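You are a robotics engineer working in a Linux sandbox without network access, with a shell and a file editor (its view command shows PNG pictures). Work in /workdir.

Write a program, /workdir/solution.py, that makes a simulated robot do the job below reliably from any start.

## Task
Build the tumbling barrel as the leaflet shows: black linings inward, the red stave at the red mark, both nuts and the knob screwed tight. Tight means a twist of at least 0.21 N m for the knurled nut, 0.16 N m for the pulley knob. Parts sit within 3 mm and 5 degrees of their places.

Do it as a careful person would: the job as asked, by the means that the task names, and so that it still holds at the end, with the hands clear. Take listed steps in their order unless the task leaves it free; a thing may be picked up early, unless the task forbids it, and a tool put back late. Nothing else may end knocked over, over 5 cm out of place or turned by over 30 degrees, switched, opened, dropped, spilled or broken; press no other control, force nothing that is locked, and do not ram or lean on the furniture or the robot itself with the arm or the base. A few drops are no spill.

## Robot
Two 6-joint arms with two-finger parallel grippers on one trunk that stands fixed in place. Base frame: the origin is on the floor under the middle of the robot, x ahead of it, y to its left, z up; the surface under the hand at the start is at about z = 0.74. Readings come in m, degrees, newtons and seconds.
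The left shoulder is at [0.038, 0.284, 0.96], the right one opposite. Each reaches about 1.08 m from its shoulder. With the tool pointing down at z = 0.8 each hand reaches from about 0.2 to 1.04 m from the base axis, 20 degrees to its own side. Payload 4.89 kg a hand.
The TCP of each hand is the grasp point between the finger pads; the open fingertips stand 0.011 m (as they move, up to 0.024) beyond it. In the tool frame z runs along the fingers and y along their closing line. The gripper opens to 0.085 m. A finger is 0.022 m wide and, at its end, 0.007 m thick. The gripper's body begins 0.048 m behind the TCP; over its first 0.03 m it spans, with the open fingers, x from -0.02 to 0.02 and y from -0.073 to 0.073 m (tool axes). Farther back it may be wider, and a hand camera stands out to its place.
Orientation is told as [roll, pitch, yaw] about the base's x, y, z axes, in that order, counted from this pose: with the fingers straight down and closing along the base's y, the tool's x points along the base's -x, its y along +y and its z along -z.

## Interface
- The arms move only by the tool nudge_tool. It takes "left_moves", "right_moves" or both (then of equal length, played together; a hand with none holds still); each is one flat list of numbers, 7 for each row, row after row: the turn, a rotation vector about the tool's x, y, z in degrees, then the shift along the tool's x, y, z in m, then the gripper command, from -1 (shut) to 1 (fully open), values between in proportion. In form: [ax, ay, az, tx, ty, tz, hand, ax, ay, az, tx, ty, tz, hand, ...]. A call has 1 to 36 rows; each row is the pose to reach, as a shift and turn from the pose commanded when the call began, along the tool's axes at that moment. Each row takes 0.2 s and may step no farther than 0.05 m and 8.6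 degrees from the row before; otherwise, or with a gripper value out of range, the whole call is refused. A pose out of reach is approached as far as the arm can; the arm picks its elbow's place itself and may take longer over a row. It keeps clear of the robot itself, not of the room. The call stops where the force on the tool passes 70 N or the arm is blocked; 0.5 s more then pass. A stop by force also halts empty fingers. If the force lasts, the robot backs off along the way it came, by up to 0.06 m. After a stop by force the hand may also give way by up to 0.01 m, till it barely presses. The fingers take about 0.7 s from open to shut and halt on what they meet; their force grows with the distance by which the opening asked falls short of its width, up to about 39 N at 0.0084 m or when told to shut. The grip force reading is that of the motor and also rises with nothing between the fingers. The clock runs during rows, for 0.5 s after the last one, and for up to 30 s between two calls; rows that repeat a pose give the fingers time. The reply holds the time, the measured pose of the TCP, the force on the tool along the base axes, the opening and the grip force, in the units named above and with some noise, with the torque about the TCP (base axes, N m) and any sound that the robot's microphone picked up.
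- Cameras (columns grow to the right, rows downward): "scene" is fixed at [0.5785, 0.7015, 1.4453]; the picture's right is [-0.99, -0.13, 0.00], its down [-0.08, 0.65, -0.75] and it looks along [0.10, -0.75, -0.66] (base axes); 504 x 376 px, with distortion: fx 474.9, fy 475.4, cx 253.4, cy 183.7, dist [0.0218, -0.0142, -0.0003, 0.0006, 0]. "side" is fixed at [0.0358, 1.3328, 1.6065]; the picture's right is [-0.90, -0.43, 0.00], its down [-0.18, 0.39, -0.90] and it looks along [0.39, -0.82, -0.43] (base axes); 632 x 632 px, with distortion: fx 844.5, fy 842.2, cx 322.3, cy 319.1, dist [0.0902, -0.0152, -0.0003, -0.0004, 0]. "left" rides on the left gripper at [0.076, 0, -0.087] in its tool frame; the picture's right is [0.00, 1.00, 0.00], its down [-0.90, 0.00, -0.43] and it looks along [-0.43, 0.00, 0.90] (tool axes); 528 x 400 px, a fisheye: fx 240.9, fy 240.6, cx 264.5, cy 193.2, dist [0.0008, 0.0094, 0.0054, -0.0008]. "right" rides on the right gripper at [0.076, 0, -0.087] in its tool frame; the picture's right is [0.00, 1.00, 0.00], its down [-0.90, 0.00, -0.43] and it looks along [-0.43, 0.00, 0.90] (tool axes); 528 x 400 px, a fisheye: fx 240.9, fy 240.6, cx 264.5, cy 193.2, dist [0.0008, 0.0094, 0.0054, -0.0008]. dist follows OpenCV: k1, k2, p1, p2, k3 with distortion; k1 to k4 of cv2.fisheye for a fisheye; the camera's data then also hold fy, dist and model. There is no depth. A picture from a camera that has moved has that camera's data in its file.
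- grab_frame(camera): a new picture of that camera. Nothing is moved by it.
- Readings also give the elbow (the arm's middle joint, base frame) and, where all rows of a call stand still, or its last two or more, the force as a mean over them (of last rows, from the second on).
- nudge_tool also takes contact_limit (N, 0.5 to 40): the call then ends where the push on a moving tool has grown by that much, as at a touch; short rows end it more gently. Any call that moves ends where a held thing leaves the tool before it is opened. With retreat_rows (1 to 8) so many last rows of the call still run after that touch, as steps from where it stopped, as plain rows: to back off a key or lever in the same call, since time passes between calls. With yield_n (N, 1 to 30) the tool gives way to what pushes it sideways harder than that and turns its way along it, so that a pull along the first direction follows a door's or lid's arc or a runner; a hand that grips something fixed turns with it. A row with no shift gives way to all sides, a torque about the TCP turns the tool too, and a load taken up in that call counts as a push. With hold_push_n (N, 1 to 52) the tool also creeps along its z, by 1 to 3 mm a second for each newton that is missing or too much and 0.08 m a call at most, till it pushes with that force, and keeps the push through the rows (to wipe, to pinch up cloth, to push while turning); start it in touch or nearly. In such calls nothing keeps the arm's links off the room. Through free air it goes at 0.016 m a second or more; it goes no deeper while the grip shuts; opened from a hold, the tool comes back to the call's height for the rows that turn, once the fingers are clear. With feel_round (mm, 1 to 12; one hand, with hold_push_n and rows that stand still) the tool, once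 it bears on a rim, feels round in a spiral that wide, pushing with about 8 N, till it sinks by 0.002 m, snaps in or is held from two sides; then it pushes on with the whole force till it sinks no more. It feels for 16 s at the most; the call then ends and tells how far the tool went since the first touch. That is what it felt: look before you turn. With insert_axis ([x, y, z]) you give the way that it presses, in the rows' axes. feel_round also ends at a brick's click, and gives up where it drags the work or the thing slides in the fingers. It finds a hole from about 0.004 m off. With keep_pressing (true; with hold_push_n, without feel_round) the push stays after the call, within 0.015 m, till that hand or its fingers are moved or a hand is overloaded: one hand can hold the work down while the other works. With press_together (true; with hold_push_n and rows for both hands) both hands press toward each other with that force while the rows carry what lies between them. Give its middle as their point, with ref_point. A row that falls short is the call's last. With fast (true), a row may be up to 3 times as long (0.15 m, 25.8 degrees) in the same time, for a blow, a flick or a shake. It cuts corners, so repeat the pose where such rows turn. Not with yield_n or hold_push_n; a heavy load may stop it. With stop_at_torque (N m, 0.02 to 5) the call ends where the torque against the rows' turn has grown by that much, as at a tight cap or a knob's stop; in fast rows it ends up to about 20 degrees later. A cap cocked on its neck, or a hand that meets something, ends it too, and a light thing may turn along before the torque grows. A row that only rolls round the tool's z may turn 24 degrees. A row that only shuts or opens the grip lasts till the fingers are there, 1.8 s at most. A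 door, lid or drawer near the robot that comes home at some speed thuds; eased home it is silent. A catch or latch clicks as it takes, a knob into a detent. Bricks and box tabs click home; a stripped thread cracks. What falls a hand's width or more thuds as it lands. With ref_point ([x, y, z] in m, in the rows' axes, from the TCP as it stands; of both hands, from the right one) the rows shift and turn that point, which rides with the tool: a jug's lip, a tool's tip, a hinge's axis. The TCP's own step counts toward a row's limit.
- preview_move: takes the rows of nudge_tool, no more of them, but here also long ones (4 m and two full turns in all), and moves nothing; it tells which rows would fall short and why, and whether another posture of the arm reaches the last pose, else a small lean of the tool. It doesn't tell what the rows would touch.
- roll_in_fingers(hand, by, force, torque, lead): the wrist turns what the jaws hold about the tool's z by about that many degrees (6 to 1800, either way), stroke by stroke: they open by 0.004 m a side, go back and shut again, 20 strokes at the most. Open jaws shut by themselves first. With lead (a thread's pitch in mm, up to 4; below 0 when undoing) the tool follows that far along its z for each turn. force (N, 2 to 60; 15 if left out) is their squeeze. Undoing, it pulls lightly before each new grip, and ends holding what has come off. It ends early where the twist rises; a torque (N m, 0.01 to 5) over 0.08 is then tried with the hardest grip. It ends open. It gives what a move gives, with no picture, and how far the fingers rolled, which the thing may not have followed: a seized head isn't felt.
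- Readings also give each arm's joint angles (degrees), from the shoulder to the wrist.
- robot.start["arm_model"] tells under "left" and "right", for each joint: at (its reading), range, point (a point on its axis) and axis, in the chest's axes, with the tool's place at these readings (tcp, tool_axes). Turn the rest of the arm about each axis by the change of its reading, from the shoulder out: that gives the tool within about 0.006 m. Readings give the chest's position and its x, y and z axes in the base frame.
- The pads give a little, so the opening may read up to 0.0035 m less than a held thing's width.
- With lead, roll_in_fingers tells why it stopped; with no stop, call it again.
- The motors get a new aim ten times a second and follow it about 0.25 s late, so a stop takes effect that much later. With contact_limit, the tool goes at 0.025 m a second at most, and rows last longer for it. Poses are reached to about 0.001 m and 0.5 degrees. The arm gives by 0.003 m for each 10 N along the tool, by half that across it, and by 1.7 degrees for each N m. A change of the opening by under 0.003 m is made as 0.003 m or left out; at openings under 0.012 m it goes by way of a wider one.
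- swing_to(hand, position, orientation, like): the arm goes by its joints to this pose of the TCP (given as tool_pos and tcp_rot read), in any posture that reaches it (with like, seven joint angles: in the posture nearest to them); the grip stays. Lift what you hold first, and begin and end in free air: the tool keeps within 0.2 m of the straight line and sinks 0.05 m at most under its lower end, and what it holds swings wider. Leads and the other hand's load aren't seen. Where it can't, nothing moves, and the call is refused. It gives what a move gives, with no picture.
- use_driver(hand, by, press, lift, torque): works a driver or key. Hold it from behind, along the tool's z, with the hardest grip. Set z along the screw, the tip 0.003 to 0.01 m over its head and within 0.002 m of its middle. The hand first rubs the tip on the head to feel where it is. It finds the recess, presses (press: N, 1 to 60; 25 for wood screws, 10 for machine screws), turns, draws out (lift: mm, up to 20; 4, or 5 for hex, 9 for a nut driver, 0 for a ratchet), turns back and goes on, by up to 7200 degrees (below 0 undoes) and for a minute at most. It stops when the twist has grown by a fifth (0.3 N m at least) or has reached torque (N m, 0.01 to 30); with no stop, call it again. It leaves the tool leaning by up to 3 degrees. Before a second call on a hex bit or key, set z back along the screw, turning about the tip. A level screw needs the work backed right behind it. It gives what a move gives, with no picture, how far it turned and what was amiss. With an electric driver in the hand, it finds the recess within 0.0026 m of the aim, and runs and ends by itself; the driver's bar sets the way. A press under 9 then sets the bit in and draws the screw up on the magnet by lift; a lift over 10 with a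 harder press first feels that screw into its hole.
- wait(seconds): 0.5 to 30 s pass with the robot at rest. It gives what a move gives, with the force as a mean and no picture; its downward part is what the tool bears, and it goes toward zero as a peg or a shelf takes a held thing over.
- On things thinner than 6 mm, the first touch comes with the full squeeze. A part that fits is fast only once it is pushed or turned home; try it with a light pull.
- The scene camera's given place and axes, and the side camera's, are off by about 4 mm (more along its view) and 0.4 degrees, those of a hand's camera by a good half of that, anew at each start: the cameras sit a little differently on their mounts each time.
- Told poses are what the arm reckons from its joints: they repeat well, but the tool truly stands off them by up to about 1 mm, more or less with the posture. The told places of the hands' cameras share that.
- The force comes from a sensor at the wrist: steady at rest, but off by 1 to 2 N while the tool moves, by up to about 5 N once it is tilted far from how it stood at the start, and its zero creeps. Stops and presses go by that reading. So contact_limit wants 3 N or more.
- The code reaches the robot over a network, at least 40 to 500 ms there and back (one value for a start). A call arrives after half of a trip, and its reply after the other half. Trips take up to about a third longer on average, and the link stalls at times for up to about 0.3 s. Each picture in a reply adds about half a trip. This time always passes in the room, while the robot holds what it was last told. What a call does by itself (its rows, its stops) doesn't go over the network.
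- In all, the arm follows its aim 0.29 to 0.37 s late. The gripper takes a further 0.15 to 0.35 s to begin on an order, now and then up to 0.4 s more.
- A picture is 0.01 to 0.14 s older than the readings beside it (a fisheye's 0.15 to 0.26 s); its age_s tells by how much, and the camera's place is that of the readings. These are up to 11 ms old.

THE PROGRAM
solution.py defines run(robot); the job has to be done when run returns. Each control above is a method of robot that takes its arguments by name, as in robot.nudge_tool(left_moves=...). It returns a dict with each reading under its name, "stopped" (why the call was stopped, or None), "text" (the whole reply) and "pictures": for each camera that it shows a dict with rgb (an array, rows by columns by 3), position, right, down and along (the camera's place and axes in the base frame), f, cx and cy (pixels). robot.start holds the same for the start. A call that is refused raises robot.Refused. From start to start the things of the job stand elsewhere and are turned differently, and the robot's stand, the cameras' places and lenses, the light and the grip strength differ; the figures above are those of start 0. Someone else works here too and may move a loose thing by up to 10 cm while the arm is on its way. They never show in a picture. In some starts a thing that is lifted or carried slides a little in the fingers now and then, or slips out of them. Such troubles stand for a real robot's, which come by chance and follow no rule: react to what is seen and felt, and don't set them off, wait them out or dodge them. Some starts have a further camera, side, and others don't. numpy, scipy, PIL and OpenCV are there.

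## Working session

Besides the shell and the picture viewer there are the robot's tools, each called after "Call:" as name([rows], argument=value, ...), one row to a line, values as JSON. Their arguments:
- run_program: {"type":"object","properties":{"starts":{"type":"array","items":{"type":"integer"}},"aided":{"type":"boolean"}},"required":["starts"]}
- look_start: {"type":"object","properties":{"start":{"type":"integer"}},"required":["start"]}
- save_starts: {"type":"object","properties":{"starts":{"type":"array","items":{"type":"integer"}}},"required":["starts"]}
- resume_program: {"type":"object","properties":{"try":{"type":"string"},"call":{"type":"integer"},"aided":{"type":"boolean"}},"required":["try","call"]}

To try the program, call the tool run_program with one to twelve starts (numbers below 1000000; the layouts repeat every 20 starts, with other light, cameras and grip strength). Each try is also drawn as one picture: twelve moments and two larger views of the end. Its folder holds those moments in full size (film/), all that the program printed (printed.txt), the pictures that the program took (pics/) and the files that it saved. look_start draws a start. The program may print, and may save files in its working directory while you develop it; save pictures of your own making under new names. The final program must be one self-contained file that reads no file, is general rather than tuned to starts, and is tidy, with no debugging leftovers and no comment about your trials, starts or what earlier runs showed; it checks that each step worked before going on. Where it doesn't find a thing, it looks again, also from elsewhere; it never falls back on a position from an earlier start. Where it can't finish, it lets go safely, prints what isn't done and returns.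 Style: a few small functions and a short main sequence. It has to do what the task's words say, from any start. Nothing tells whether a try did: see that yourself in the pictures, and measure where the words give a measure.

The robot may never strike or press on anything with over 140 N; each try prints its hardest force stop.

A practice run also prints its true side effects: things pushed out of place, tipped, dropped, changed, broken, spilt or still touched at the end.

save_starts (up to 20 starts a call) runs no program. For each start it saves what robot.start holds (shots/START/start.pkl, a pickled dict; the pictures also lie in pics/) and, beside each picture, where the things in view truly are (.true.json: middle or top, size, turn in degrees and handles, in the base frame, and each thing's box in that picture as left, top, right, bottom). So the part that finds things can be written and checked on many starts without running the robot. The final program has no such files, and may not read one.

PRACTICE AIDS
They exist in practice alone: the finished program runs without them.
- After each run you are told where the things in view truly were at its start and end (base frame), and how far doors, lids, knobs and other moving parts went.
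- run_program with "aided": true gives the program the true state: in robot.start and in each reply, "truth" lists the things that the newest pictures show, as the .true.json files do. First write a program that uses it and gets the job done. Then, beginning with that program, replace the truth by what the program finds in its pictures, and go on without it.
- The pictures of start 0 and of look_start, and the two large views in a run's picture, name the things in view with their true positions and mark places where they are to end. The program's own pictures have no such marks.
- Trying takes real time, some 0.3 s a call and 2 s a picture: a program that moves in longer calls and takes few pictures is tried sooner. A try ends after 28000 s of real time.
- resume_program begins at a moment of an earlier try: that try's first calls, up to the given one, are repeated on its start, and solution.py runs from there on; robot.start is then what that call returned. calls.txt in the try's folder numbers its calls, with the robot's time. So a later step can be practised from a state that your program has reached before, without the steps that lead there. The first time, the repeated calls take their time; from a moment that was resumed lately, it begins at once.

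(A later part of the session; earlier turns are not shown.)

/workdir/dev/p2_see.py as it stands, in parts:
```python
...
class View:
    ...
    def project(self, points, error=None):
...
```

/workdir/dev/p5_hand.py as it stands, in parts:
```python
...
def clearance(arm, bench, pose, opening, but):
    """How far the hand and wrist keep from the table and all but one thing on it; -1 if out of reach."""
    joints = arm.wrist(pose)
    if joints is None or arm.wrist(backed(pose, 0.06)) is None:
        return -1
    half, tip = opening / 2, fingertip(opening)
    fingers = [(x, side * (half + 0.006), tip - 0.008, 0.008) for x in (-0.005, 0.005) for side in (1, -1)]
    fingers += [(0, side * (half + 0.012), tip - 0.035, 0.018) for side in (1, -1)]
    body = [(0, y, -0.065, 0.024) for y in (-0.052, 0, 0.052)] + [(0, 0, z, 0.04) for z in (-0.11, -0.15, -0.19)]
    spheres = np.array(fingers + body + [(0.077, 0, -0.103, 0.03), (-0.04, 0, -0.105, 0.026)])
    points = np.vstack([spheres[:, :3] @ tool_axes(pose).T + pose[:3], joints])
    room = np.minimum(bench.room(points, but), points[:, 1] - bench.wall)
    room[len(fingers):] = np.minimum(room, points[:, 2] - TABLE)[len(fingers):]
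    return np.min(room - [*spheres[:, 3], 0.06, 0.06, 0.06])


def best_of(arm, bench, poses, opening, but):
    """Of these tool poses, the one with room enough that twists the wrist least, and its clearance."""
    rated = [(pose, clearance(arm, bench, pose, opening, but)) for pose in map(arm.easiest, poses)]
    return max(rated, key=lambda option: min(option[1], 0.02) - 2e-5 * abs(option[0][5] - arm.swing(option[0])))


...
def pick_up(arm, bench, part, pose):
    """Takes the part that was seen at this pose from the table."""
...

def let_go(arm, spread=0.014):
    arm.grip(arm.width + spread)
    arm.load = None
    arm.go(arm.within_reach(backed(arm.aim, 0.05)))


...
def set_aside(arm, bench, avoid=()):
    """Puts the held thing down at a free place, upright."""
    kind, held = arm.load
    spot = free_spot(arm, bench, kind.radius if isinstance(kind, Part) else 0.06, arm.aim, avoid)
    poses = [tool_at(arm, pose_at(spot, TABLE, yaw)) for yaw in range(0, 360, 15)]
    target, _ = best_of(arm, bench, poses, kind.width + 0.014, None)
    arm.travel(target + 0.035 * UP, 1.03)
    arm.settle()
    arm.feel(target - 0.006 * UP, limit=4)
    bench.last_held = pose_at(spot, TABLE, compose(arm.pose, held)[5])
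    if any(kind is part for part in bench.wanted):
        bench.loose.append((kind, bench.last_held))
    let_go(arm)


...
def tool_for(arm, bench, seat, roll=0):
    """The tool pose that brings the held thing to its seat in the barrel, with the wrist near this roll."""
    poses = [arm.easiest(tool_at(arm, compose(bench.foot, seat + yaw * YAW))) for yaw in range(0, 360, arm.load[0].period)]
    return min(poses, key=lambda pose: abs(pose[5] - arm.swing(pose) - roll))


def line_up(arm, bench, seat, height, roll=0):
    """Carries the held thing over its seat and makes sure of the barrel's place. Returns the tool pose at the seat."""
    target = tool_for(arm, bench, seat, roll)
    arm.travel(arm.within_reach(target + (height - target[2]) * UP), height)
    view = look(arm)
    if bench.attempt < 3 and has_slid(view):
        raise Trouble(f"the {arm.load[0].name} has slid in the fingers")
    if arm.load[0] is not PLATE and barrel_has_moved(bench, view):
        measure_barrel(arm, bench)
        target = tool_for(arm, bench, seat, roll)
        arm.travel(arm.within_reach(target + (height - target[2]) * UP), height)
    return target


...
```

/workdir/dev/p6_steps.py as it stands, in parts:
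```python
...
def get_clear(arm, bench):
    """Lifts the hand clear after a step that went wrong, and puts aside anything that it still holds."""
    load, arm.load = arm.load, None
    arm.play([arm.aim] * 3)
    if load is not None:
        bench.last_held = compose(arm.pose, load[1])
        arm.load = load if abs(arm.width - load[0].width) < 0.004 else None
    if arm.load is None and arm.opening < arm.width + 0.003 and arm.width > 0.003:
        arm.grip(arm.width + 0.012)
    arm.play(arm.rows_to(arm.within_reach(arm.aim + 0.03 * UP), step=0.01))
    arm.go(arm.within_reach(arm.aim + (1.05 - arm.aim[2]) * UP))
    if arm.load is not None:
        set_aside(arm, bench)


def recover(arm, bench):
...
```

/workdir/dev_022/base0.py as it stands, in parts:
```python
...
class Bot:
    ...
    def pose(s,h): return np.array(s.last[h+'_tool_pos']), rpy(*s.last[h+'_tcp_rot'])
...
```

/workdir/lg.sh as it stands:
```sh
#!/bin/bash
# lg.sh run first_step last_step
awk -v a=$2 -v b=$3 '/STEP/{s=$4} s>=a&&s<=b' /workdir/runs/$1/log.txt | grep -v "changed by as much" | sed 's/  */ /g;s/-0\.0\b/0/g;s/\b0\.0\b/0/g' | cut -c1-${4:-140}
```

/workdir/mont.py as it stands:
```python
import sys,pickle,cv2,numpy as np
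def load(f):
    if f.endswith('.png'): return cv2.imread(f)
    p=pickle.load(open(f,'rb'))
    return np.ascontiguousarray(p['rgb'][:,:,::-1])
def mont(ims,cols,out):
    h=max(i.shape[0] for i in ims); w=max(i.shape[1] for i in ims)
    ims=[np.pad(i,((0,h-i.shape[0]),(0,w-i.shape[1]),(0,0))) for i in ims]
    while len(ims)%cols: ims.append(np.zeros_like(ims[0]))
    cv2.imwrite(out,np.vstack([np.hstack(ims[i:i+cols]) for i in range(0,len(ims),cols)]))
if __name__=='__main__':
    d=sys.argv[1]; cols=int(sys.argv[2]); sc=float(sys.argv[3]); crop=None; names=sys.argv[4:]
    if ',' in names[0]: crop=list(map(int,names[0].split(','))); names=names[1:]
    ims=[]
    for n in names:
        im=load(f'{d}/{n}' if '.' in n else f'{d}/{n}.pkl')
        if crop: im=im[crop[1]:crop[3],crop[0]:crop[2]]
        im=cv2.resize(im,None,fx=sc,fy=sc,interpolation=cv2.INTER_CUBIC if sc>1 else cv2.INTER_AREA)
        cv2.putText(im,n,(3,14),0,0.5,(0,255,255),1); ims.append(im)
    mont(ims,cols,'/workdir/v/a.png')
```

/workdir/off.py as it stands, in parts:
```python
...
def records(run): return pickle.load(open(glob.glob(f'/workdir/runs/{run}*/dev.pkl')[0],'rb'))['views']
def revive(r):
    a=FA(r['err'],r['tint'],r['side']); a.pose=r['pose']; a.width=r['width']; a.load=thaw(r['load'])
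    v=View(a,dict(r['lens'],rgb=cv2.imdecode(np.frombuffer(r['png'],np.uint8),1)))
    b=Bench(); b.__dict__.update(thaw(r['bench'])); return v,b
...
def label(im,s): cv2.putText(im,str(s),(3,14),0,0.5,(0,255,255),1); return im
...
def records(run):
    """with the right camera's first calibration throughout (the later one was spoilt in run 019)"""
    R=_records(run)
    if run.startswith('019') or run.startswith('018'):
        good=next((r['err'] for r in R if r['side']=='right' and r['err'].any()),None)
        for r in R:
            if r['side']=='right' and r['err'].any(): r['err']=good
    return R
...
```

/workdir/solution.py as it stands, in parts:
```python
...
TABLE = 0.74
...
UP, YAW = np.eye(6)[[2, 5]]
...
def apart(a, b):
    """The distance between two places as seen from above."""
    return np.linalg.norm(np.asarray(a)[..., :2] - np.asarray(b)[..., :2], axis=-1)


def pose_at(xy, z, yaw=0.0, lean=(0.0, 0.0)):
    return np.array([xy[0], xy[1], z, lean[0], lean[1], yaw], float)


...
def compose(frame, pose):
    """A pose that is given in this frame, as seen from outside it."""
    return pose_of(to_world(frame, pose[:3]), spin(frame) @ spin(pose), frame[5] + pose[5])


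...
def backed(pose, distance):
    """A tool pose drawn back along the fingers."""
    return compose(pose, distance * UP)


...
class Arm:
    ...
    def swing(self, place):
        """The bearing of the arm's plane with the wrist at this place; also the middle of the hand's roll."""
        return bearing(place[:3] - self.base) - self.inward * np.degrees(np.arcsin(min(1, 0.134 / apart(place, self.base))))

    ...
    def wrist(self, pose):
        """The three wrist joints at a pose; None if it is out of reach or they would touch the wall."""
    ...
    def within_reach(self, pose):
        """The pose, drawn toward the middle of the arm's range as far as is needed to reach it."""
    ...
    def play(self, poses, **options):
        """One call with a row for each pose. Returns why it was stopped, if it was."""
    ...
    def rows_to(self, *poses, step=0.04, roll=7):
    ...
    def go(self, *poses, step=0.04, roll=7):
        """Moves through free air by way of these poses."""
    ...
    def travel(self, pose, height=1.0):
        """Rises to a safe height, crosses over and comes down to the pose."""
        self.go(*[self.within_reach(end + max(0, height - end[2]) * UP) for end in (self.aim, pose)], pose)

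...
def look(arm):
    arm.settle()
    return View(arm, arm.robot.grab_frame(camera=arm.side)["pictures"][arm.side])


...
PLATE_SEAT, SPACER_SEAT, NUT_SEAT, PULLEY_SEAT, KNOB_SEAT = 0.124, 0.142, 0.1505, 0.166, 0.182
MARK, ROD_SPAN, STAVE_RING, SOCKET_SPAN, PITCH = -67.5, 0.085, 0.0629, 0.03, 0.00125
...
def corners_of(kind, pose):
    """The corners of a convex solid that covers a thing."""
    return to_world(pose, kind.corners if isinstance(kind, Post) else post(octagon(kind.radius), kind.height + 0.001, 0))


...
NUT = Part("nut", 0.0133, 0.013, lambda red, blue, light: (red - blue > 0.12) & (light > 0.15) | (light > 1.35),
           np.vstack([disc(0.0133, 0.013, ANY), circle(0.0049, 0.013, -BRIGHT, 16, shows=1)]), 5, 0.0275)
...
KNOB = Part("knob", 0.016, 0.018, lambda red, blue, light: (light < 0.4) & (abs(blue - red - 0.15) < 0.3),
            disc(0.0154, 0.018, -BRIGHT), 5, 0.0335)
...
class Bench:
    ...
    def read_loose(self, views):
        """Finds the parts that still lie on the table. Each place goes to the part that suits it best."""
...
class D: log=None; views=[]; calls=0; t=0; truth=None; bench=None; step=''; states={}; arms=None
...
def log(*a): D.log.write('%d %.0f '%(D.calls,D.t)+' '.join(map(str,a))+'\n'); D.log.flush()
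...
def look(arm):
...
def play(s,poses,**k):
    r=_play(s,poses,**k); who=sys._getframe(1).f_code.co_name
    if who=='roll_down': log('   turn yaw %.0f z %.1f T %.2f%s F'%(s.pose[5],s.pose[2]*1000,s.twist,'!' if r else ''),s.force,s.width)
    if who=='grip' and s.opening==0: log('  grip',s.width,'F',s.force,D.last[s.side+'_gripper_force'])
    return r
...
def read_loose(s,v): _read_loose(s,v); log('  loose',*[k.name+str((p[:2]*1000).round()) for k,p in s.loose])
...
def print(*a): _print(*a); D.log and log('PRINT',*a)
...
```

View /workdir/runs/030_start23/film.png

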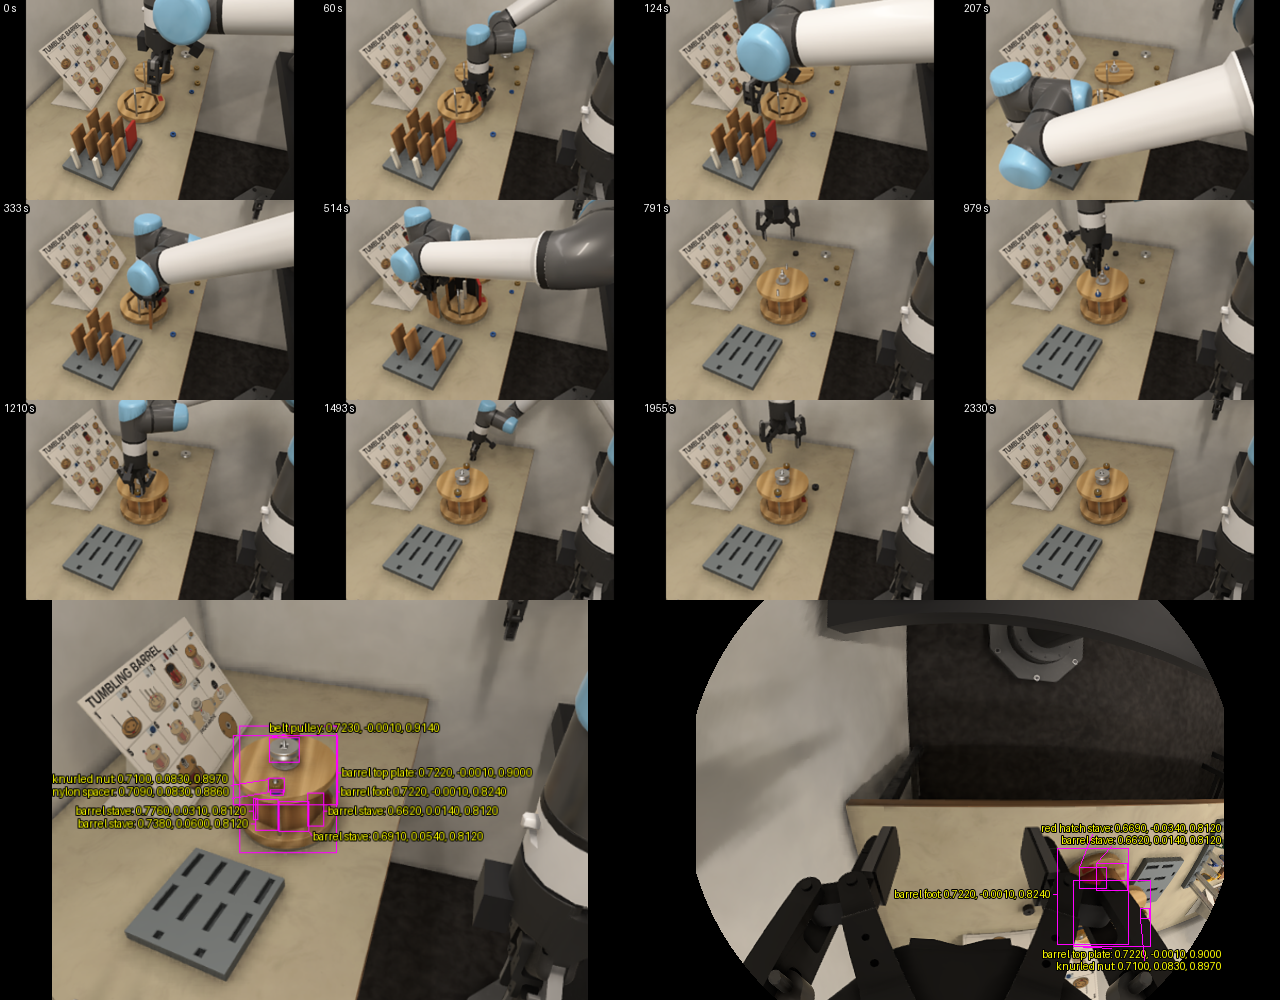

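```bash
cd /workdir; ./lg.sh 030_start23 25 25 150 | head -90; ./lg.sh 030_start22 24 24 150
```

```text
705 1465 STEP 25 the knob
705 1465 plan_grasp -> [804.1 -429.5 766.4|-7.5 -13.0 -30.0]
710 1474 look 99 pick_up [789.9 -421.6 824.8|-7.4 -12.9 -29.8] 
710 1474 search sight m0.88 d [0.2 -3.0 0|0 0 0] at [805.2 -433.0 740.0|0 0 0]
712 1478 feel close_on [-0.2 0.3 0|-0.1 0 -0.3] F [ 0.3 -1. -1.2] w 0.056
713 1481 grip 0.0339 F [ 0.5 -1.1 -1.4] 41.9
714 1482 free_spot -> [ 0.8042 -0.3824 0.74 ]
717 1493 feel set_aside [-0.1 0.1 6.1|0.1 -0.1 -0.2] F [ 0.9 -1.2 -0.1] w 0.0339
719 1496 set_aside -> None
719 1496 plan_grasp -> [804.2 -382.4 764.3|0 0 -10.1]
722 1501 look 100 pick_up [804.2 -382.2 824.2|-0.2 -0.1 -10.1] 
722 1501 search sight m0.72 d [0.3 0.6 0|0 0 0] at [804.5 -381.9 740.0|0 0 29.9]
724 1505 feel close_on [-0.1 -0.2 0|-0.2 -0.1 0] F [ 0.4 -1.3 -1.3] w 0.0557
725 1508 grip 0.0336 F [ 0.2 -1.2 -1.1] 40.6
727 1513 STOP stopped in row 16 (right hand): the held thing left the tool; the commanded pose is now the measured one
727 1513 SOUND heard: thud
727 1513 PRINT Trouble with the knob: the knob has slipped out of the fingers.
733 1524 look 101 measure_barrel [697.7 30.9 1050.4|-0.1 0.2 -52.4] 
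736 1530 look 102 measure_barrel [688.2 -22.6 1050.1|0 0 32.2] 
739 1536 look 103 measure_barrel [740.3 -36.4 1050.2|-0.1 0.2 117.4] 
739 1536 fit measure_barrel m0.71 d [0.1 0.5 0|0 0 0.1] 
742 1543 look 104 overview [549.9 -329.4 1059.9|0.1 -0.1 0] 
745 1547 look 105 overview [839.8 -329.7 1060.1|0.1 -0.1 0] 
748 1552 look 106 overview [799.4 -49.8 1060.1|0.1 -0.1 0] 
751 1557 look 107 overview [550.0 0.3 1060.1|0.1 -0.1 0] 
751 1557 loose knob[ 740. -240.]
751 1557 recover -> None
751 1557 plan_grasp -> [740.0 -240.0 764.3|0 0 0]
754 1564 look 108 pick_up [739.8 -240.0 824.4|0.1 -0.1 0] 
754 1564 search sight m0.47 d [2.8 -1.6 0|0 0 0] at [742.8 -241.6 740.0|0 0 0]
756 1568 feel close_on [0 -0.1 0.3|0.1 0 0] F [ 0. -1.3 -1.4] w 0.056
757 1570 grip 0.0331 F [ 0.4 -1.5 -1.1] 41.4
761 1580 look 109 line_up [721.9 -0.8 1000.5|-0.1 0.1 173.3] 
761 1580 fit has_slid m0.38 d [-0.1 0 0|0 0 0] 
761 1580 fit barrel_has_moved m0.66 d [0.1 -0.1 0|0 0 0.1] 
764 1585 feel press_home [0.1 0.3 10.2|-0.1 0 -0.1] F [ 0.1 -1. -0.6] w 0.0331
765 1587 feel press_home [0 0 10.2|0 0 0] F [ 0.6 -0.6 -0.1] w 0.0331
766 1588 feel press_home [-0.1 0 10.2|0 0 0] F [ 0.5 -0.7 -0.6] w 0.0331
768 1608 feel press_home [0.4 0.2 10.1|0 0 0.5] F [ 0.2 -1.8 -0.7] w 0.0331
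770 1627 feel press_home [-0.4 0.2 10.1|0.2 0 0] F [ 0.7 -1. -0.5] w 0.0331
770 1627 PRINT Trouble with the knob: the knob does not go home.
773 1632 free_spot -> [ 0.6308 -0.1635 0.74 ]
778 1648 feel set_aside [0.3 0.3 5.1|0.3 0.5 0.2] F [ 1.3 -1. -0.7] w 0.0328
780 1651 set_aside -> None
785 1659 look 110 measure_barrel [699.0 31.1 1049.5|-0.2 0.1 -53.1] 
790 1668 look 111 measure_barrel [688.2 -22.7 1050.0|0.1 0.3 32.2] 
795 1676 look 112 measure_barrel [740.6 -36.5 1049.7|0 0.2 117.4] 
795 1676 fit measure_barrel m0.68 d [-0.1 0.2 0|0 0 0] 
800 1685 look 113 overview [550.5 -330.3 1060.2|0.2 -0.1 0.2] 
805 1692 look 114 overview [840.3 -330.6 1060.1|0.2 -0.1 0.2] 
810 1700 look 115 overview [800.7 -50.2 1060.7|0.1 -0.2 0.2] 
815 1707 look 116 overview [549.8 0.1 1059.7|0.1 -0.2 0.2] 
815 1707 loose knob[ 630. -163.]
815 1707 recover -> None
815 1707 plan_grasp -> [630.0 -162.5 764.3|0 0 10.0]
820 1716 look 117 pick_up [630.7 -162.6 824.5|0.1 0.1 10.1] 
820 1716 search sight m0.59 d [1.9 0.7 0|0 0 0] at [631.9 -161.8 740.0|0 0 0]
822 1720 feel close_on [0.6 -0.2 -0.1|0.1 0.1 0.1] F [ 0.4 -1.1 -0.9] w 0.0551
823 1722 grip 0.0331 F [ 0.6 -1.2 -1.2] 41.2
829 1735 look 118 line_up [721.8 -0.1 1000.1|-0.1 -0.1 173.6] 
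829 1735 fit has_slid m0.33 d [-1.2 0 0|0 0 0] 
829 1735 fit barrel_has_moved m0.68 d [0.2 -0.5 0|0 0 0.1] 
832 1740 feel press_home [-0.1 0.4 10.1|-0.1 0 0.1] F [ 0.4 -0.9 -0.9] w 0.0331
833 1742 feel press_home [0 0 10.1|0 0 0] F [ 0.6 -0.7 -0.6] w 0.0331
834 1744 feel press_home [0 0 10.1|0 0 0] F [ 0.4 -1.1 -1. ] w 0.0331
836 1763 feel press_home [0.3 0.1 10.0|0 -0.1 0.5] F [ 0.3 -1.5 0.6] w 0.0331
838 1782 feel press_home [-0.5 0.1 10.1|-0.1 0.3 0.1] F [ 0.4 -1.3 0.2] w 0.0331
838 1782 PRINT Trouble with the knob: the knob does not go home.
841 1787 free_spot -> [ 0.6302 -0.1624 0.74 ]
844 1800 feel set_aside [-0.6 -0.3 5.8|0.2 0 0] F [ 1. -0.9 -0.5] w 0.0331
846 1803 set_aside -> None
851 1812 look 119 measure_barrel [698.4 31.6 1049.9|0.2 -0.1 -52.8] 
856 1820 look 120 measure_barrel [688.6 -21.7 1050.1|0.3 0.2 32.5] 
861 1828 look 121 measure_barrel [741.0 -35.6 1050.2|-0.1 0 117.5] 
861 1828 fit measure_barrel m0.71 d [0.1 -0.1 0|0 0 0] 
866 1838 look 122 overview [550.1 -330.8 1058.9|0 0.1 -0.1] 
871 1845 look 123 overview [839.7 -330.7 1060.7|0 0.1 -0.1] 
874 1850 look 124 overview [800.4 -50.7 1060.3|0 0.1 -0.1] 
877 1854 look 125 overview [550.2 0.1 1060.5|0 0.1 -0.1] 
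877 1854 loose knob[ 628. -163.]
877 1854 recover -> None
877 1854 plan_grasp -> [627.5 -162.5 764.3|0 0 10.0]
882 1863 look 126 pick_up [627.9 -162.5 824.2|-0.2 0.3 10.1] 
882 1863 search sight m0.69 d [2.5 1.9 0|0 0 0] at [630.0 -160.6 740.0|0 0 0]
884 1867 feel close_on [-0.3 -0.4 -0.1|-0.2 0.3 0.1] F [ 1.2 -1. -1.1] w 0.056
885 1870 grip 0.0331 F [ 1.2 -0.8 -1.4] 41.0
889 1880 look 127 line_up [722.2 -0.6 999.7|-0.2 -0.2 173.6] 
889 1880 fit barrel_has_moved m0.68 d [0.3 -0.5 0|0 0 -0.1] 
892 1885 feel press_home [-0.5 0.4 10.4|-0.2 0.1 0.1] F [ 1.1 -0.9 0.2] w 0.0331
893 1887 feel press_home [0 0.1 10.3|0 0 0] F [ 1.2 -0.8 0.4] w 0.0331
603 1109 STEP 24 the pulley
603 1109 plan_grasp -> [852.5 -392.5 761.0|0 0 -10.0]
606 1115 look 75 pick_up [853.2 -392.3 820.9|0.1 0.1 -9.8] 
606 1115 search sight m0.89 d [-0.4 -1.4 0|0 0 -14.8] at [852.1 -393.9 740.0|0 0 -14.8]
608 1119 feel close_on [0.6 0.4 0.2|0.1 0.1 0.2] F [-0.8 0. 1.4] w 0.0784
609 1121 grip 0.0559 F [-0.4 0.2 0.7] 20.1
613 1127 look 76 line_up [586.0 -131.5 1000.2|0.1 0 8.8] 
613 1127 fit has_slid m0.48 d [2.6 0 0|0 0 0] 
613 1127 PRINT Trouble with the pulley: the pulley has slid in the fingers.
616 1131 free_spot -> [ 0.4559 -0.2815 0.74 ]
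619 1140 feel set_aside [0.4 -0.3 5.9|0 0.1 0.2] F [0.7 0.1 1.2] w 0.0559
621 1143 set_aside -> None
626 1150 look 77 measure_barrel [563.6 -98.6 1050.6|0.2 0 -56.4] 
629 1155 look 78 measure_barrel [550.8 -151.1 1050.4|0.2 -0.1 28.6] 
634 1162 look 79 measure_barrel [601.8 -168.1 1050.4|0.1 -0.1 113.7] 
634 1162 fit measure_barrel m0.72 d [-0.5 -0.5 0|0 0 -0.4] 
637 1168 look 80 overview [550.0 -329.4 1060.1|0.1 -0.3 -0.2] 
640 1172 look 81 overview [839.7 -330.0 1060.6|0.1 -0.3 -0.2] 
643 1176 look 82 overview [800.7 -49.9 1060.4|0.1 -0.3 -0.2] 
646 1179 look 83 overview [550.7 0.7 1060.2|0.1 -0.3 -0.2] 
646 1179 loose pulley[ 458. -280.] knob[ 718. -528.]
646 1179 recover -> None
646 1179 plan_grasp -> [457.5 -280.0 761.0|0 0 0]
651 1187 look 84 pick_up [458.1 -280.4 821.0|0.1 -0.3 -0.2] 
651 1187 search sight m0.82 d [-0.6 -1.5 0|0 0 87.1] at [456.9 -281.5 740.0|0 0 87.1]
653 1191 feel close_on [1.1 0.1 6.8|0.6 -0.3 -0.2] F [ 1.1 -0.2 1.8] w 0.078
653 1191 PRINT Trouble with the pulley: something is in the way to the pulley.
662 1203 look 85 measure_barrel [563.2 -99.1 1048.9|0 0.2 -56.2] 
667 1210 look 86 measure_barrel [549.8 -151.9 1050.6|0.2 0.2 29.0] 
672 1217 look 87 measure_barrel [601.3 -169.2 1050.2|0.1 -0.2 113.8] 
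672 1217 fit measure_barrel m0.70 d [-0.1 0.1 0|0 0 0] 
677 1225 look 88 overview [550.5 -330.0 1059.9|-0.1 0.1 0.1] 
682 1231 look 89 overview [840.0 -329.9 1059.6|-0.1 0.1 0.1] 
685 1235 look 90 overview [799.4 -50.3 1060.6|-0.1 0.1 0.1] 
690 1241 look 91 overview [549.7 -0.5 1060.1|-0.1 0.1 0.1] 
690 1241 loose knob[ 718. -528.] pulley[ 438. -210.]
690 1241 recover -> None
690 1241 plan_grasp -> [437.5 -210.0 761.0|0 0 70.0]
695 1249 look 92 pick_up [437.7 -209.8 821.2|0.2 0.2 69.9] 
695 1249 search sight m0.68 d [-5.5 -2.0 0|0 0 91.5] at [432.0 -212.0 740.0|0 0 91.5]
697 1252 feel close_on [0.1 -0.4 0.9|0.2 0.2 -0.1] F [-0.4 0.3 1.1] w 0.078
698 1255 grip 0.0556 F [-0.4 0.5 0.9] 19.7
704 1264 look 93 line_up [584.5 -132.5 1000.0|0.1 0.1 -18.2] 
704 1264 fit has_slid m0.18 d [2.4 0 0|0 0 0] 
704 1264 PRINT Trouble with the pulley: the pulley has slid in the fingers.
707 1268 free_spot -> [ 0.4544 -0.282 0.74 ]
710 1277 feel set_aside [-0.3 -0.1 6.0|0.1 0.2 0.1] F [0. 0.5 1.2] w 0.0556
712 1279 set_aside -> None
715 1284 look 94 measure_barrel [562.0 -98.7 1049.9|0 0.1 -56.5] 
720 1291 look 95 measure_barrel [550.2 -150.9 1050.3|0 0.1 28.6] 
723 1296 look 96 measure_barrel [601.5 -168.5 1050.4|0.1 0.1 113.5] 
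723 1296 fit measure_barrel m0.71 d [-0.2 0.1 0|0 0 -0.1] 
728 1304 look 97 overview [550.6 -330.0 1060.0|0.1 -0.2 0] 
731 1308 look 98 overview [839.7 -329.7 1059.5|0.1 0 -0.1] 
736 1314 look 99 overview [800.1 -49.8 1060.2|0.1 0 -0.1] 
741 1320 look 100 overview [549.1 -0.7 1060.3|0 0 -0.1] 
741 1320 loose pulley[ 455. -283.] knob[ 718. -525.]
741 1320 recover -> None
741 1320 plan_grasp -> [455.0 -282.5 761.0|0 0 0]
746 1328 look 101 pick_up [455.6 -282.1 821.1|0.1 0 -0.1] 
746 1328 search sight m0.87 d [-0.6 0.5 0|0 0 105.1] at [454.4 -282.0 740.0|0 0 105.1]
748 1331 feel close_on [0.4 0.5 0.1|0.1 0 -0.1] F [0.2 0.1 1.5] w 0.0784
749 1334 grip 0.0556 F [-0.3 -0.1 1.4] 19.6
755 1341 look 102 line_up [585.9 -132.2 999.8|0 -0.1 -12.2] 
755 1341 fit barrel_has_moved m0.76 d [0 0.1 0|0 0 0] 
760 1350 feel press_home [0 -0.4 3.6|0 -0.1 -0.3] F [0.2 0.2 1. ] w 0.0556
```

```bash
cd /workdir && cat > f39.py <<'E'
from off import *
def crop(v,c,h=45,size=300):
    im=np.ascontiguousarray(v.lens['rgb'][:,:,::-1]); c=v.project(np.array(c)); sc=size/2/h
    return cv2.warpAffine(im,np.array([[sc,0,size/2-sc*c[0]],[0,sc,size/2-sc*c[1]]]),(size,size),flags=cv2.INTER_CUBIC)
def bright(im,g=2.2): return np.uint8(255*(im/255.)**(1/g))
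if __name__=='__main__':
  ims=[]
  R=records('030_start23')
  for n in (99,100,108,117,126,109,118,127):
    v,b=revive(R[n]); c=v.pose[:3]-[0,0,0.07 if R[n]['who']=='pick_up' else 0.012]; ims.append(label(bright(crop(v,c,50),1.6),n))
  R=records('030_start22')
  for n in (75,76,84,92,93,101,102):
    v,b=revive(R[n]); c=v.pose[:3]-[0,0,0.07 if R[n]['who']=='pick_up' else 0.012]; ims.append(label(crop(v,c,80),n))
  mont(ims,5,'v/a.png')
E
python3 f39.py; ./lg.sh 030_start23 15 18 150 | grep -v "turn yaw" | grep -B8 -A3 Trouble | grep -v overview
```

```text
360 751 STEP 15 the spacer
360 751 plan_grasp -> [550.0 -160.0 764.9|0 0 20.0]
365 758 look 67 pick_up [549.7 -160.1 824.4|-0.2 0.2 20.2] 
365 758 search sight m1.00 d [-0.2 -0.3 0|0 0 0] at [549.8 -160.3 740.0|0 0 0]
367 763 feel close_on [0.3 -0.6 -0.7|-0.2 0.2 0.2] F [-0.1 -0.4 -0.5] w 0.0441
368 764 grip 0 F [ 0.1 -0.3 -0.7] 34.2
368 764 PRINT Trouble with the spacer: the fingers missed the spacer.
376 779 look 68 measure_barrel [698.3 30.1 1049.7|-0.2 0.2 -52.6] 
379 785 look 69 measure_barrel [688.7 -22.7 1050.0|-0.1 0.1 32.4] 
384 793 look 70 measure_barrel [741.2 -36.3 1050.4|0.1 0.3 117.2] 
--
440 892 STEP 17 the nut
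440 892 plan_grasp -> [560.0 -357.5 764.8|0 0 -10.0]
445 900 look 79 pick_up [560.2 -357.2 824.9|0.3 0 -10.0] 
445 900 search sight m0.95 d [0.2 0.8 0|0 0 0] at [560.2 -356.7 740.0|0 0 0]
447 904 feel close_on [0.1 0.6 0.5|0.3 0 0] F [-0.2 -0.4 -0.9] w 0.0496
448 907 grip 0.0275 F [-0.3 -0.7 -0.6] 42.1
450 913 STOP stopped in row 17 (right hand): the held thing left the tool; the commanded pose is now the measured one
450 913 SOUND heard: thud
450 913 PRINT Trouble with the nut: the nut has slipped out of the fingers.
456 924 look 80 measure_barrel [698.5 30.7 1050.1|-0.1 -0.3 -52.7] 
459 930 look 81 measure_barrel [688.3 -22.6 1050.1|0.3 -0.1 32.1] 
462 936 look 82 measure_barrel [740.7 -37.1 1050.1|0 0.1 117.3] 
```

View /workdir/v/a.png

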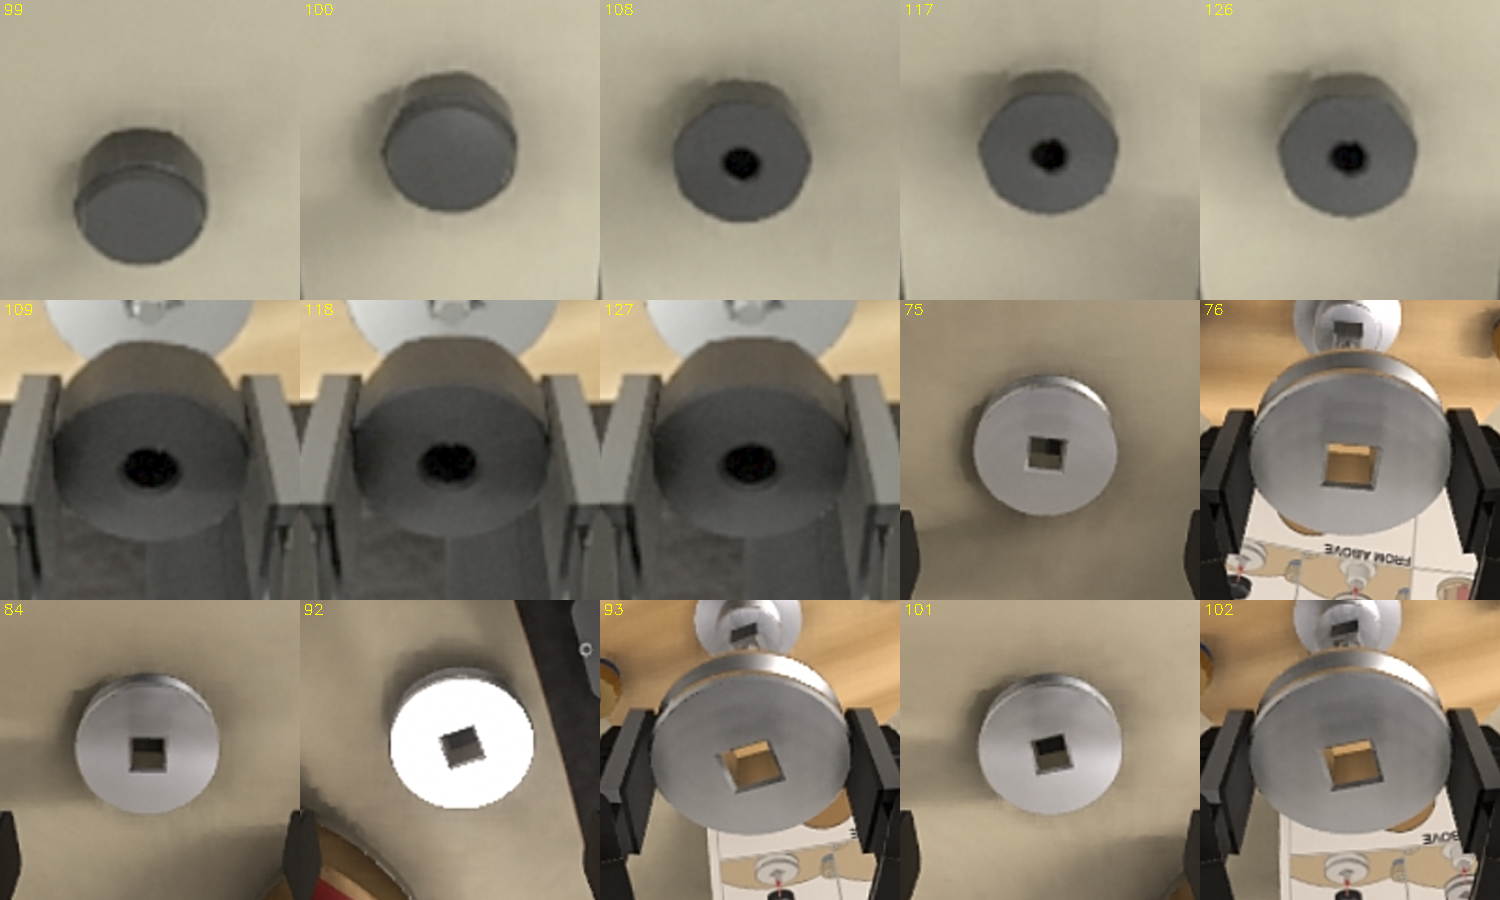

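```bash
cd /workdir && for f in runs/0{19,2[0-8],30}*/log.txt; do grep -B3 -A1 "left the tool" $f | grep -v "^--" | grep -v " fit " | cut -c1-130 | sed "s|^|${f:5:11} |"; done 2>/dev/null | head -70; grep -h "slid" runs/0{22,28,30}*/printed.txt | sort | uniq -c
```

```text
019_start0/ 442 818   search sight m0.90 d [0.5 1.0 0.0|0.0 0.0 0.0] at [695.5 -351.5 740.0|0.0 0.0 0.0]
019_start0/ 444 822   feel close_on [0.3 0.3 -0.6|0.2 -0.0 -0.1] F [-0.4  0.3  0.8] w 0.0495
019_start0/ 445 824   grip 0.0268 F [-0.4  0.7  1. ]
019_start0/ 447 828    STOP stopped in row 8 (right hand): the held thing left the tool; the commanded pose is now the measured one
019_start0/ 447 828    SOUND heard: thud
019_start0/ 447 828    KEY stopped in row 8 (right hand) the held thing left the tool; the commanded pose is now the measured one
019_start0/ 447 828    KEY heard thud
019_start4/ 922 1792    turn yaw -78 z 910.4 T 0.33 F [ 4.6  6.8 -1.6] 0.0273
019_start4/ 926 1798    twist 0.250
019_start4/ 927 1799    turn yaw -89 z 910.4 T 0.00 F [ 1.4  7.6 -1.1] 0.0255
019_start4/ 928 1801    STOP stopped in row 2 (right hand): the held thing left the tool; the commanded pose is now the measured one
019_start4/ 928 1801    turn yaw -119 z 913.7 T 0.00 F [0.2 1.2 0.3] 0.0
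019_start7/ 388 813   search sight m0.93 d [5.3 2.3 0.0|0.0 0.0 0.0] at [630.3 -350.2 740.0|0.0 0.0 0.0]
019_start7/ 390 817   feel close_on [0.3 0.2 0.1|-0.2 -0.1 -0.0] F [-0.7  0.3  0.5] w 0.0499
019_start7/ 391 818   grip 0.0282 F [-0.7  0.4  0.4]
019_start7/ 392 820    STOP stopped in row 3 (right hand): the held thing left the tool; the commanded pose is now the measured one
019_start7/ 398 831  look 54 measure_barrel [690.9 28.3 1050.3|0.2 0.1 -52.4] 
022_start0/ 267 482   feel set_post [0.5 -1.1 11.1|-0.1 0.0 -0.3] F [ 0.5 -0.5  0. ] w 0.0099
022_start0/ 267 482 PRINT Trouble with a stave: something is in the way of the stave.
022_start0/ 270 488   free_spot -> [ 0.5997 -0.1525  0.74  ]
022_start0/ 271 490    STOP stopped in row 7 (left hand): the held thing left the tool; the commanded pose is now the measured one
022_start0/ 271 490    SOUND heard: thud
022_start10 101 172   feel close_on [-0.1 -0.1 -0.2|-0.1 -0.0 0.2] F [ 0.2 -0.2  1. ] w 0.034
022_start10 102 173   grip 0.01 F [ 0.1 -0.2  0.7] 28.8
022_start10 104 176    STOP stopped in row 4 (left hand): the held thing left the tool; the commanded pose is now the measured one
022_start10 104 176 PRINT Trouble with a stave: the stave has slipped out of the fingers.
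022_start15 236 460   feel close_on [-1.0 0.1 0.4|0.1 -0.2 0.0] F [0.1 0.7 0.3] w 0.0339
022_start15 237 462   grip 0.0101 F [0.3 0.6 0.2] 28.3
022_start15 238 464    STOP stopped in row 3 (left hand): the held thing left the tool; the commanded pose is now the measured one
022_start15 238 464 PRINT Trouble with a stave: the stave has slipped out of the fingers.
022_start15 259 506   feel close_on [0.3 0.1 -0.3|-0.1 -0.0 0.0] F [-0.2  0.5  0.9] w 0.0343
022_start15 260 508   grip 0.0101 F [-0.3  0.2  0.6] 27.8
022_start15 261 509    STOP stopped in row 3 (left hand): the held thing left the tool; the commanded pose is now the measured one
022_start15 261 509 PRINT Trouble with a stave: the stave has slipped out of the fingers.
022_start15 505 980   search sight m0.87 d [-1.9 -0.2 0.0|0.0 0.0 0.0] at [645.6 -392.7 740.0|0.0 0.0 0.0]
022_start15 507 984   feel close_on [-0.1 0.8 -0.2|-0.1 -0.2 0.2] F [-0.3  1.2  0.7] w 0.0497
022_start15 508 986   grip 0.028 F [-0.6  1.4  1. ] 28.0
022_start15 510 988    STOP stopped in row 1 (right hand): the held thing left the tool; the commanded pose is now the measured one
022_start15 510 988 PRINT Trouble with the nut: the nut has slipped out of the fingers.
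022_start15 709 1395   search sight m0.97 d [0.3 -0.3 0.0|0.0 0.0 -0.7] at [678.7 -380.4 740.0|0.0 0.0 115.7]
022_start15 711 1399   feel close_on [0.5 -0.3 -0.1|0.0 0.0 -0.1] F [0.5 1.3 0.3] w 0.0788
022_start15 712 1402   grip 0.0553 F [0.2 1.1 0.3] 27.6
022_start15 714 1407    STOP stopped in row 14 (right hand): the held thing left the tool; the commanded pose is now the measured one
022_start15 714 1407    SOUND heard: thud
022_start19 268 477 PRINT Trouble with a stave: the stave has slid in the fingers.
022_start19 271 482   free_spot -> [ 0.6436 -0.1733  0.74  ]
022_start19 272 484    STOP stopped in row 10 (left hand): the held thing left the tool; the commanded pose is now the measured one
022_start19 272 484    SOUND heard: thud
022_start19 293 521   feel close_on [0.1 0.4 0.0|0.1 0.0 -0.0] F [-0.1 -0.9  0.4] w 0.0344
022_start19 294 523   grip 0.0099 F [ 0.1 -1.   0.7] 40.8
022_start19 296 526    STOP stopped in row 5 (left hand): the held thing left the tool; the commanded pose is now the measured one
022_start19 296 526 PRINT Trouble with a stave: the stave has slipped out of the fingers.
028_start19 149 268   feel carry_post [-0.5 -0.5 -0.1|0.2 -0.2 0.4] F [ 0.5 -0.7 -0.6] w 0.012
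028_start19 153 271  look 30 carry_post [709.4 368.4 874.7|0.2 -0.2 -89.5] held truth off [-0.4  0.5  0.3] tilt 0
028_start19 153 271   slide_of_post -> [0. 0. 0.]
028_start19 154 278    STOP stopped in row 15 (left hand): the held thing left the tool; the commanded pose is now the measured one
028_start19 154 278 PRINT T 4 a lifter bar the lifter bar has slipped out of the fingers
030_start23 445 900   search sight m0.95 d [0.2 0.8 0.0|0.0 0.0 0.0] at [560.2 -356.7 740.0|0.0 0.0 0.0]
030_start23 447 904   feel close_on [0.1 0.6 0.5|0.3 0.0 -0.0] F [-0.2 -0.4 -0.9] w 0.0496
030_start23 448 907   grip 0.0275 F [-0.3 -0.7 -0.6] 42.1
030_start23 450 913    STOP stopped in row 17 (right hand): the held thing left the tool; the commanded pose is now the measured one
030_start23 450 913    SOUND heard: thud
030_start23 722 1501   search sight m0.72 d [0.3 0.6 0.0|0.0 0.0 0.0] at [804.5 -381.9 740.0|0.0 0.0 29.9]
030_start23 724 1505   feel close_on [-0.1 -0.2 0.0|-0.2 -0.1 0.0] F [ 0.4 -1.3 -1.3] w 0.0557
030_start23 725 1508   grip 0.0336 F [ 0.2 -1.2 -1.1] 40.6
030_start23 727 1513    STOP stopped in row 16 (right hand): the held thing left the tool; the commanded pose is now the measured one
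030_start23 727 1513    SOUND heard: thud
      1 T 11 a stave the stave has slid too far in the fingers
      1 T 12 a stave the stave has slid too far in the fingers
     11 Trouble with a stave: the stave has slid in the fingers.
      4 Trouble with the pulley: the pulley has slid in the fingers.
```

```bash
cd /workdir && cp -r dev dev_030 && python3 - <<'E'
def sub(f,a,b):
    s=open(f).read(); assert s.count(a)==1,(f,a,s.count(a)); open(f,'w').write(s.replace(a,b))
f='dev/p5_hand.py'
sub(f,"    if joints is None or arm.wrist(backed(pose, 0.06)) is None:\n","    if joints is None:\n")
sub(f,"""    rated = [(pose, clearance(arm, bench, pose, opening, but)) for pose in map(arm.easiest, poses)]
""","""    rated = [(pose, -1 if arm.wrist(backed(pose, 0.06)) is None else clearance(arm, bench, pose, opening, but))
             for pose in map(arm.easiest, poses)]
""")
sub(f,'''def let_go(''','''def carry(arm, bench, goal):
    """Takes the held thing to this tool pose, no higher than is needed, so that it cannot fall far."""
    kind, held = arm.load

    def at(pose, height):
        return arm.within_reach(pose + (height - pose[2]) * UP)

    def is_clear(pose):
        corners = corners_of(kind, compose(pose, held))
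        middle = corners.mean(0)
        ground = TABLE + bench.ground(middle, apart(corners, middle).max() + 0.015)
        return corners[:, 2].min() > ground + 0.015 and clearance(arm, bench, pose, kind.width, None) > 0.008

    change = goal - arm.aim
    shares = np.linspace(0, 1, 3 + int(np.linalg.norm(change[:2]) / 0.02 + np.linalg.norm(change[3:]) / 10))
    way = arm.aim + change * np.minimum(1, np.outer(shares, (1, 1, 1, 2, 2, 2)))
    heights = [next((z for z in np.arange(0.79, 1.03, 0.015) if is_clear(at(pose, z))), 1.03) for pose in way]
    arm.go(*map(at, way, ndimage.maximum_filter1d(heights, 3)), goal, step=0.025)


def let_go(''')
sub(f,"    arm.travel(target + 0.035 * UP, 1.03)\n","    carry(arm, bench, target + 0.025 * UP)\n")
sub(f,"""    arm.travel(arm.within_reach(target + (height - target[2]) * UP), height)
    view = look(arm)""","""    carry(arm, bench, arm.within_reach(target + (height - target[2]) * UP))
    view = look(arm)""")
f='dev/p6_steps.py'
sub(f,"""    arm.go(arm.within_reach(arm.aim + (1.05 - arm.aim[2]) * UP))
    if arm.load is not None:
        set_aside(arm, bench)
""","""    if arm.load is not None:
        set_aside(arm, bench)
    arm.go(arm.within_reach(arm.aim + (1.05 - arm.aim[2]) * UP))
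""")
E
cat > dev/e14.py <<'E'
# drop parts on their way and record how they land
rng=np.random.default_rng()
def experiment(arm,bench):
    seats={'spacer':pose_at((ROD_SPAN,0),SPACER_SEAT),'nut':pose_at((-ROD_SPAN,0),NUT_SEAT),'pulley':pose_at((0,0),PULLEY_SEAT),'knob':pose_at((0,0),KNOB_SEAT)}
    for n in range(NDROP):
        if not bench.loose: break
        part,pose=bench.loose[0]
        try:
            pick_up(arm,bench,part,pose)
            if np.linalg.norm(arm.aim[3:5])>5: set_aside(arm,bench); pick_up(arm,bench,*bench.loose[-1])
            seat=seats[part.name]*[rng.choice([-1,1]),1,1,1,1,1]
            target=tool_for(arm,bench,seat,150*(part in (NUT,KNOB) if False else part.name in('nut','knob')))
            way=[]; go=arm.go; arm.go=lambda *p,**k: way.extend(arm.rows_to(*p,**k))
            carry(arm,bench,arm.within_reach(target+(1-target[2])*UP)); del arm.go
            high=[i for i,p in enumerate(way) if p[2]>0.83]; i=rng.choice(high); i=max(i,5)
            log('WAY',len(way),'high',len(high),'at',i)
            arm.go(*way[:i-3]); arm.load=None; arm.opening=arm.width+0.004
            rest=(way[i-3:i+2]+[way[-1]]*3)[:5]; arm.play(rest); at=way[i-1]
            arm.opening=0.085; arm.go(arm.aim+(1.04-arm.aim[2])*UP); arm.go(arm.within_reach(pose_at(at,1.04,arm.swing(at))))
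            D.step='drop %s z%.0f r%.0f'%(part.name,1000*(at[2]-TABLE-0.025),1000*apart(at,bench.foot)); v=look(arm); D.views[-1]['who']='dropped'
            T=[t for t in D.truth or [] if part.name in t['name']]
            if T: t=min(T,key=lambda t:apart(t['centre'],at)); print(D.step,'-> z%.0f r%.0f away %.0f tilt %s'%(1000*(t['centre'][2]-TABLE),1000*apart(t['centre'],bench.foot),1000*apart(t['centre'],at),t['tilt']))
            else: print(D.step,'?')
            old=list(bench.loose); bench.read_loose([v]); new=[x for x in bench.loose if x[0] is part and all(apart(x[1],p)>0.015 for _,p in old)]
            bench.loose=old+new[:1]
        except Trouble as e:
            print('T',e); get_clear(arm,bench)
    raise KeyboardInterrupt
def put_on(arm,bench,part,seat): experiment(arm,bench)
E
./mk.sh 030_start25 15; (cat dev/e14.py; echo NDROP=16) >> solution.py
```

```text
RESUME=("030_start25",15)
STOP_AFTER=99
call 339
```

Call:
resume_program(try="030_start25", call=339, aided=true)

```text
start 25: the program ran to its end; ended at 1185 s after 271 calls; force stops 0; side effects: barrel nut was dropped, not set down; barrel nut was dropped, not set down; picture: runs/031_start25/film.png
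truly, at the start (base frame, m): barrel foot middle [0.607, 0.003, 0.824], turned -93.0 degrees; barrel stave middle [0.563, 0.249, 0.806], turned 113.0 degrees; barrel stave middle [0.609, 0.269, 0.806], turned 113.0 degrees; barrel stave middle [0.655, 0.289, 0.806], turned 113.0 degrees; barrel stave middle [0.701, 0.308, 0.806], turned 113.0 degrees; red hatch stave middle [0.595, 0.176, 0.806], turned 113.0 degrees; barrel stave middle [0.641, 0.195, 0.806], turned 113.0 degrees; barrel stave middle [0.687, 0.215, 0.806], turned 113.0 degrees; barrel stave middle [0.733, 0.235, 0.806], turned 113.0 degrees; lifter bar middle [0.57, 0.323, 0.8], turned -67.0 degrees; lifter bar middle [0.643, 0.354, 0.8], turned -67.0 degrees; barrel top plate middle [0.669, -0.254, 0.776], turned -110.0 degrees; nylon spacer middle [0.768, 0.085, 0.744], turned -141.0 degrees; nylon spacer middle [0.407, 0.027, 0.744], turned -179.0 degrees; belt pulley middle [0.559, -0.456, 0.748], turned 29.0 degrees; knurled nut middle [0.462, -0.158, 0.746], turned -72.0 degrees
truly, at the end (base frame, m): barrel foot middle [0.607, 0.003, 0.824], turned -93.0 degrees; barrel stave middle [0.665, -0.023, 0.812], turned -115.0 degrees; barrel stave middle [0.634, 0.06, 0.812], turned -26.0 degrees; barrel stave middle [0.586, 0.062, 0.812], turned 19.0 degrees; barrel stave middle [0.551, 0.029, 0.812], turned 64.0 degrees; red hatch stave middle [0.548, -0.019, 0.812], turned 109.0 degrees; barrel stave middle [0.581, -0.054, 0.812], turned 154.0 degrees; barrel stave middle [0.629, -0.057, 0.812], turned -161.0 degrees; barrel stave middle [0.666, 0.024, 0.812], turned -70.0 degrees; lifter bar middle [0.609, 0.032, 0.806], turned -93.0 degrees; lifter bar middle [0.606, -0.027, 0.806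], turned -93.0 degrees; barrel top plate middle [0.608, 0.002, 0.9], turned -93.0 degrees; nylon spacer middle [0.69, 0.016, 0.886], turned -12.0 degrees; nylon spacer middle [0.572, 0.076, 0.886], turned 164.0 degrees; belt pulley middle [0.604, -0.076, 0.908], turned 85.0 degrees; knurled nut middle [0.758, -0.261, 0.754], turned 138.0 degrees
T the fingers missed the nut
drop spacer z70 r162 -> z4 r158 away 5 tilt 0
drop nut z160 r96 -> z14 r178 away 82 tilt 90
drop pulley z93 r176 -> z8 r182 away 6 tilt 0
drop knob z205 r68 ?
drop spacer z190 r81 -> z146 r82 away 26 tilt 0
drop spacer z85 r153 -> z4 r158 away 6 tilt 0
drop nut z160 r127 -> z14 r303 away 289 tilt 90
drop pulley z115 r166 -> z8 r176 away 10 tilt 0
drop spacer z160 r75 -> z146 r83 away 11 tilt 0
T the right arm cannot reach [  0.434  -0.263   1.03    0.      0.    171.908]
drop pulley z220 r48 -> z150 r85 away 38 tilt 0
drop nut z160 r138 -> z14 r303 away 222 tilt 90
T the pulley is no longer where it was
drop nut z190 r100 -> z14 r303 away 253 tilt 90
T the fingers missed the nut
dev stop
calls 610 t 1184.5 views 31
```

```bash
cd /workdir && grep WAY runs/031_start25/log.txt | cut -d' ' -f3- | tr '\n' ';'; cat > f40.py <<'E'
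from off import *
R=[r for r in records(sys.argv[1]) if r['who']=='dropped']
ims=[]
for r in R:
    v,b=revive(r); ims.append(label(np.ascontiguousarray(v.lens['rgb'][:330,60:470,::-1]).copy(),'%d %s'%(r['n'],r['step'])))
mont(ims,4,'v/a.png')
E
python3 f40.py 031_start25
```

```text
WAY 26 high 24 at 5;WAY 54 high 42 at 30;WAY 33 high 18 at 17;WAY 65 high 23 at 57;WAY 21 high 18 at 18;WAY 39 high 37 at 5;WAY 43 high 34 at 23;WAY 20 high 18 at 5;WAY 45 high 43 at 26;WAY 96 high 47 at 63;WAY 19 high 18 at 15;WAY 62 high 17 at 54;WAY 51 high 45 at 23;
```

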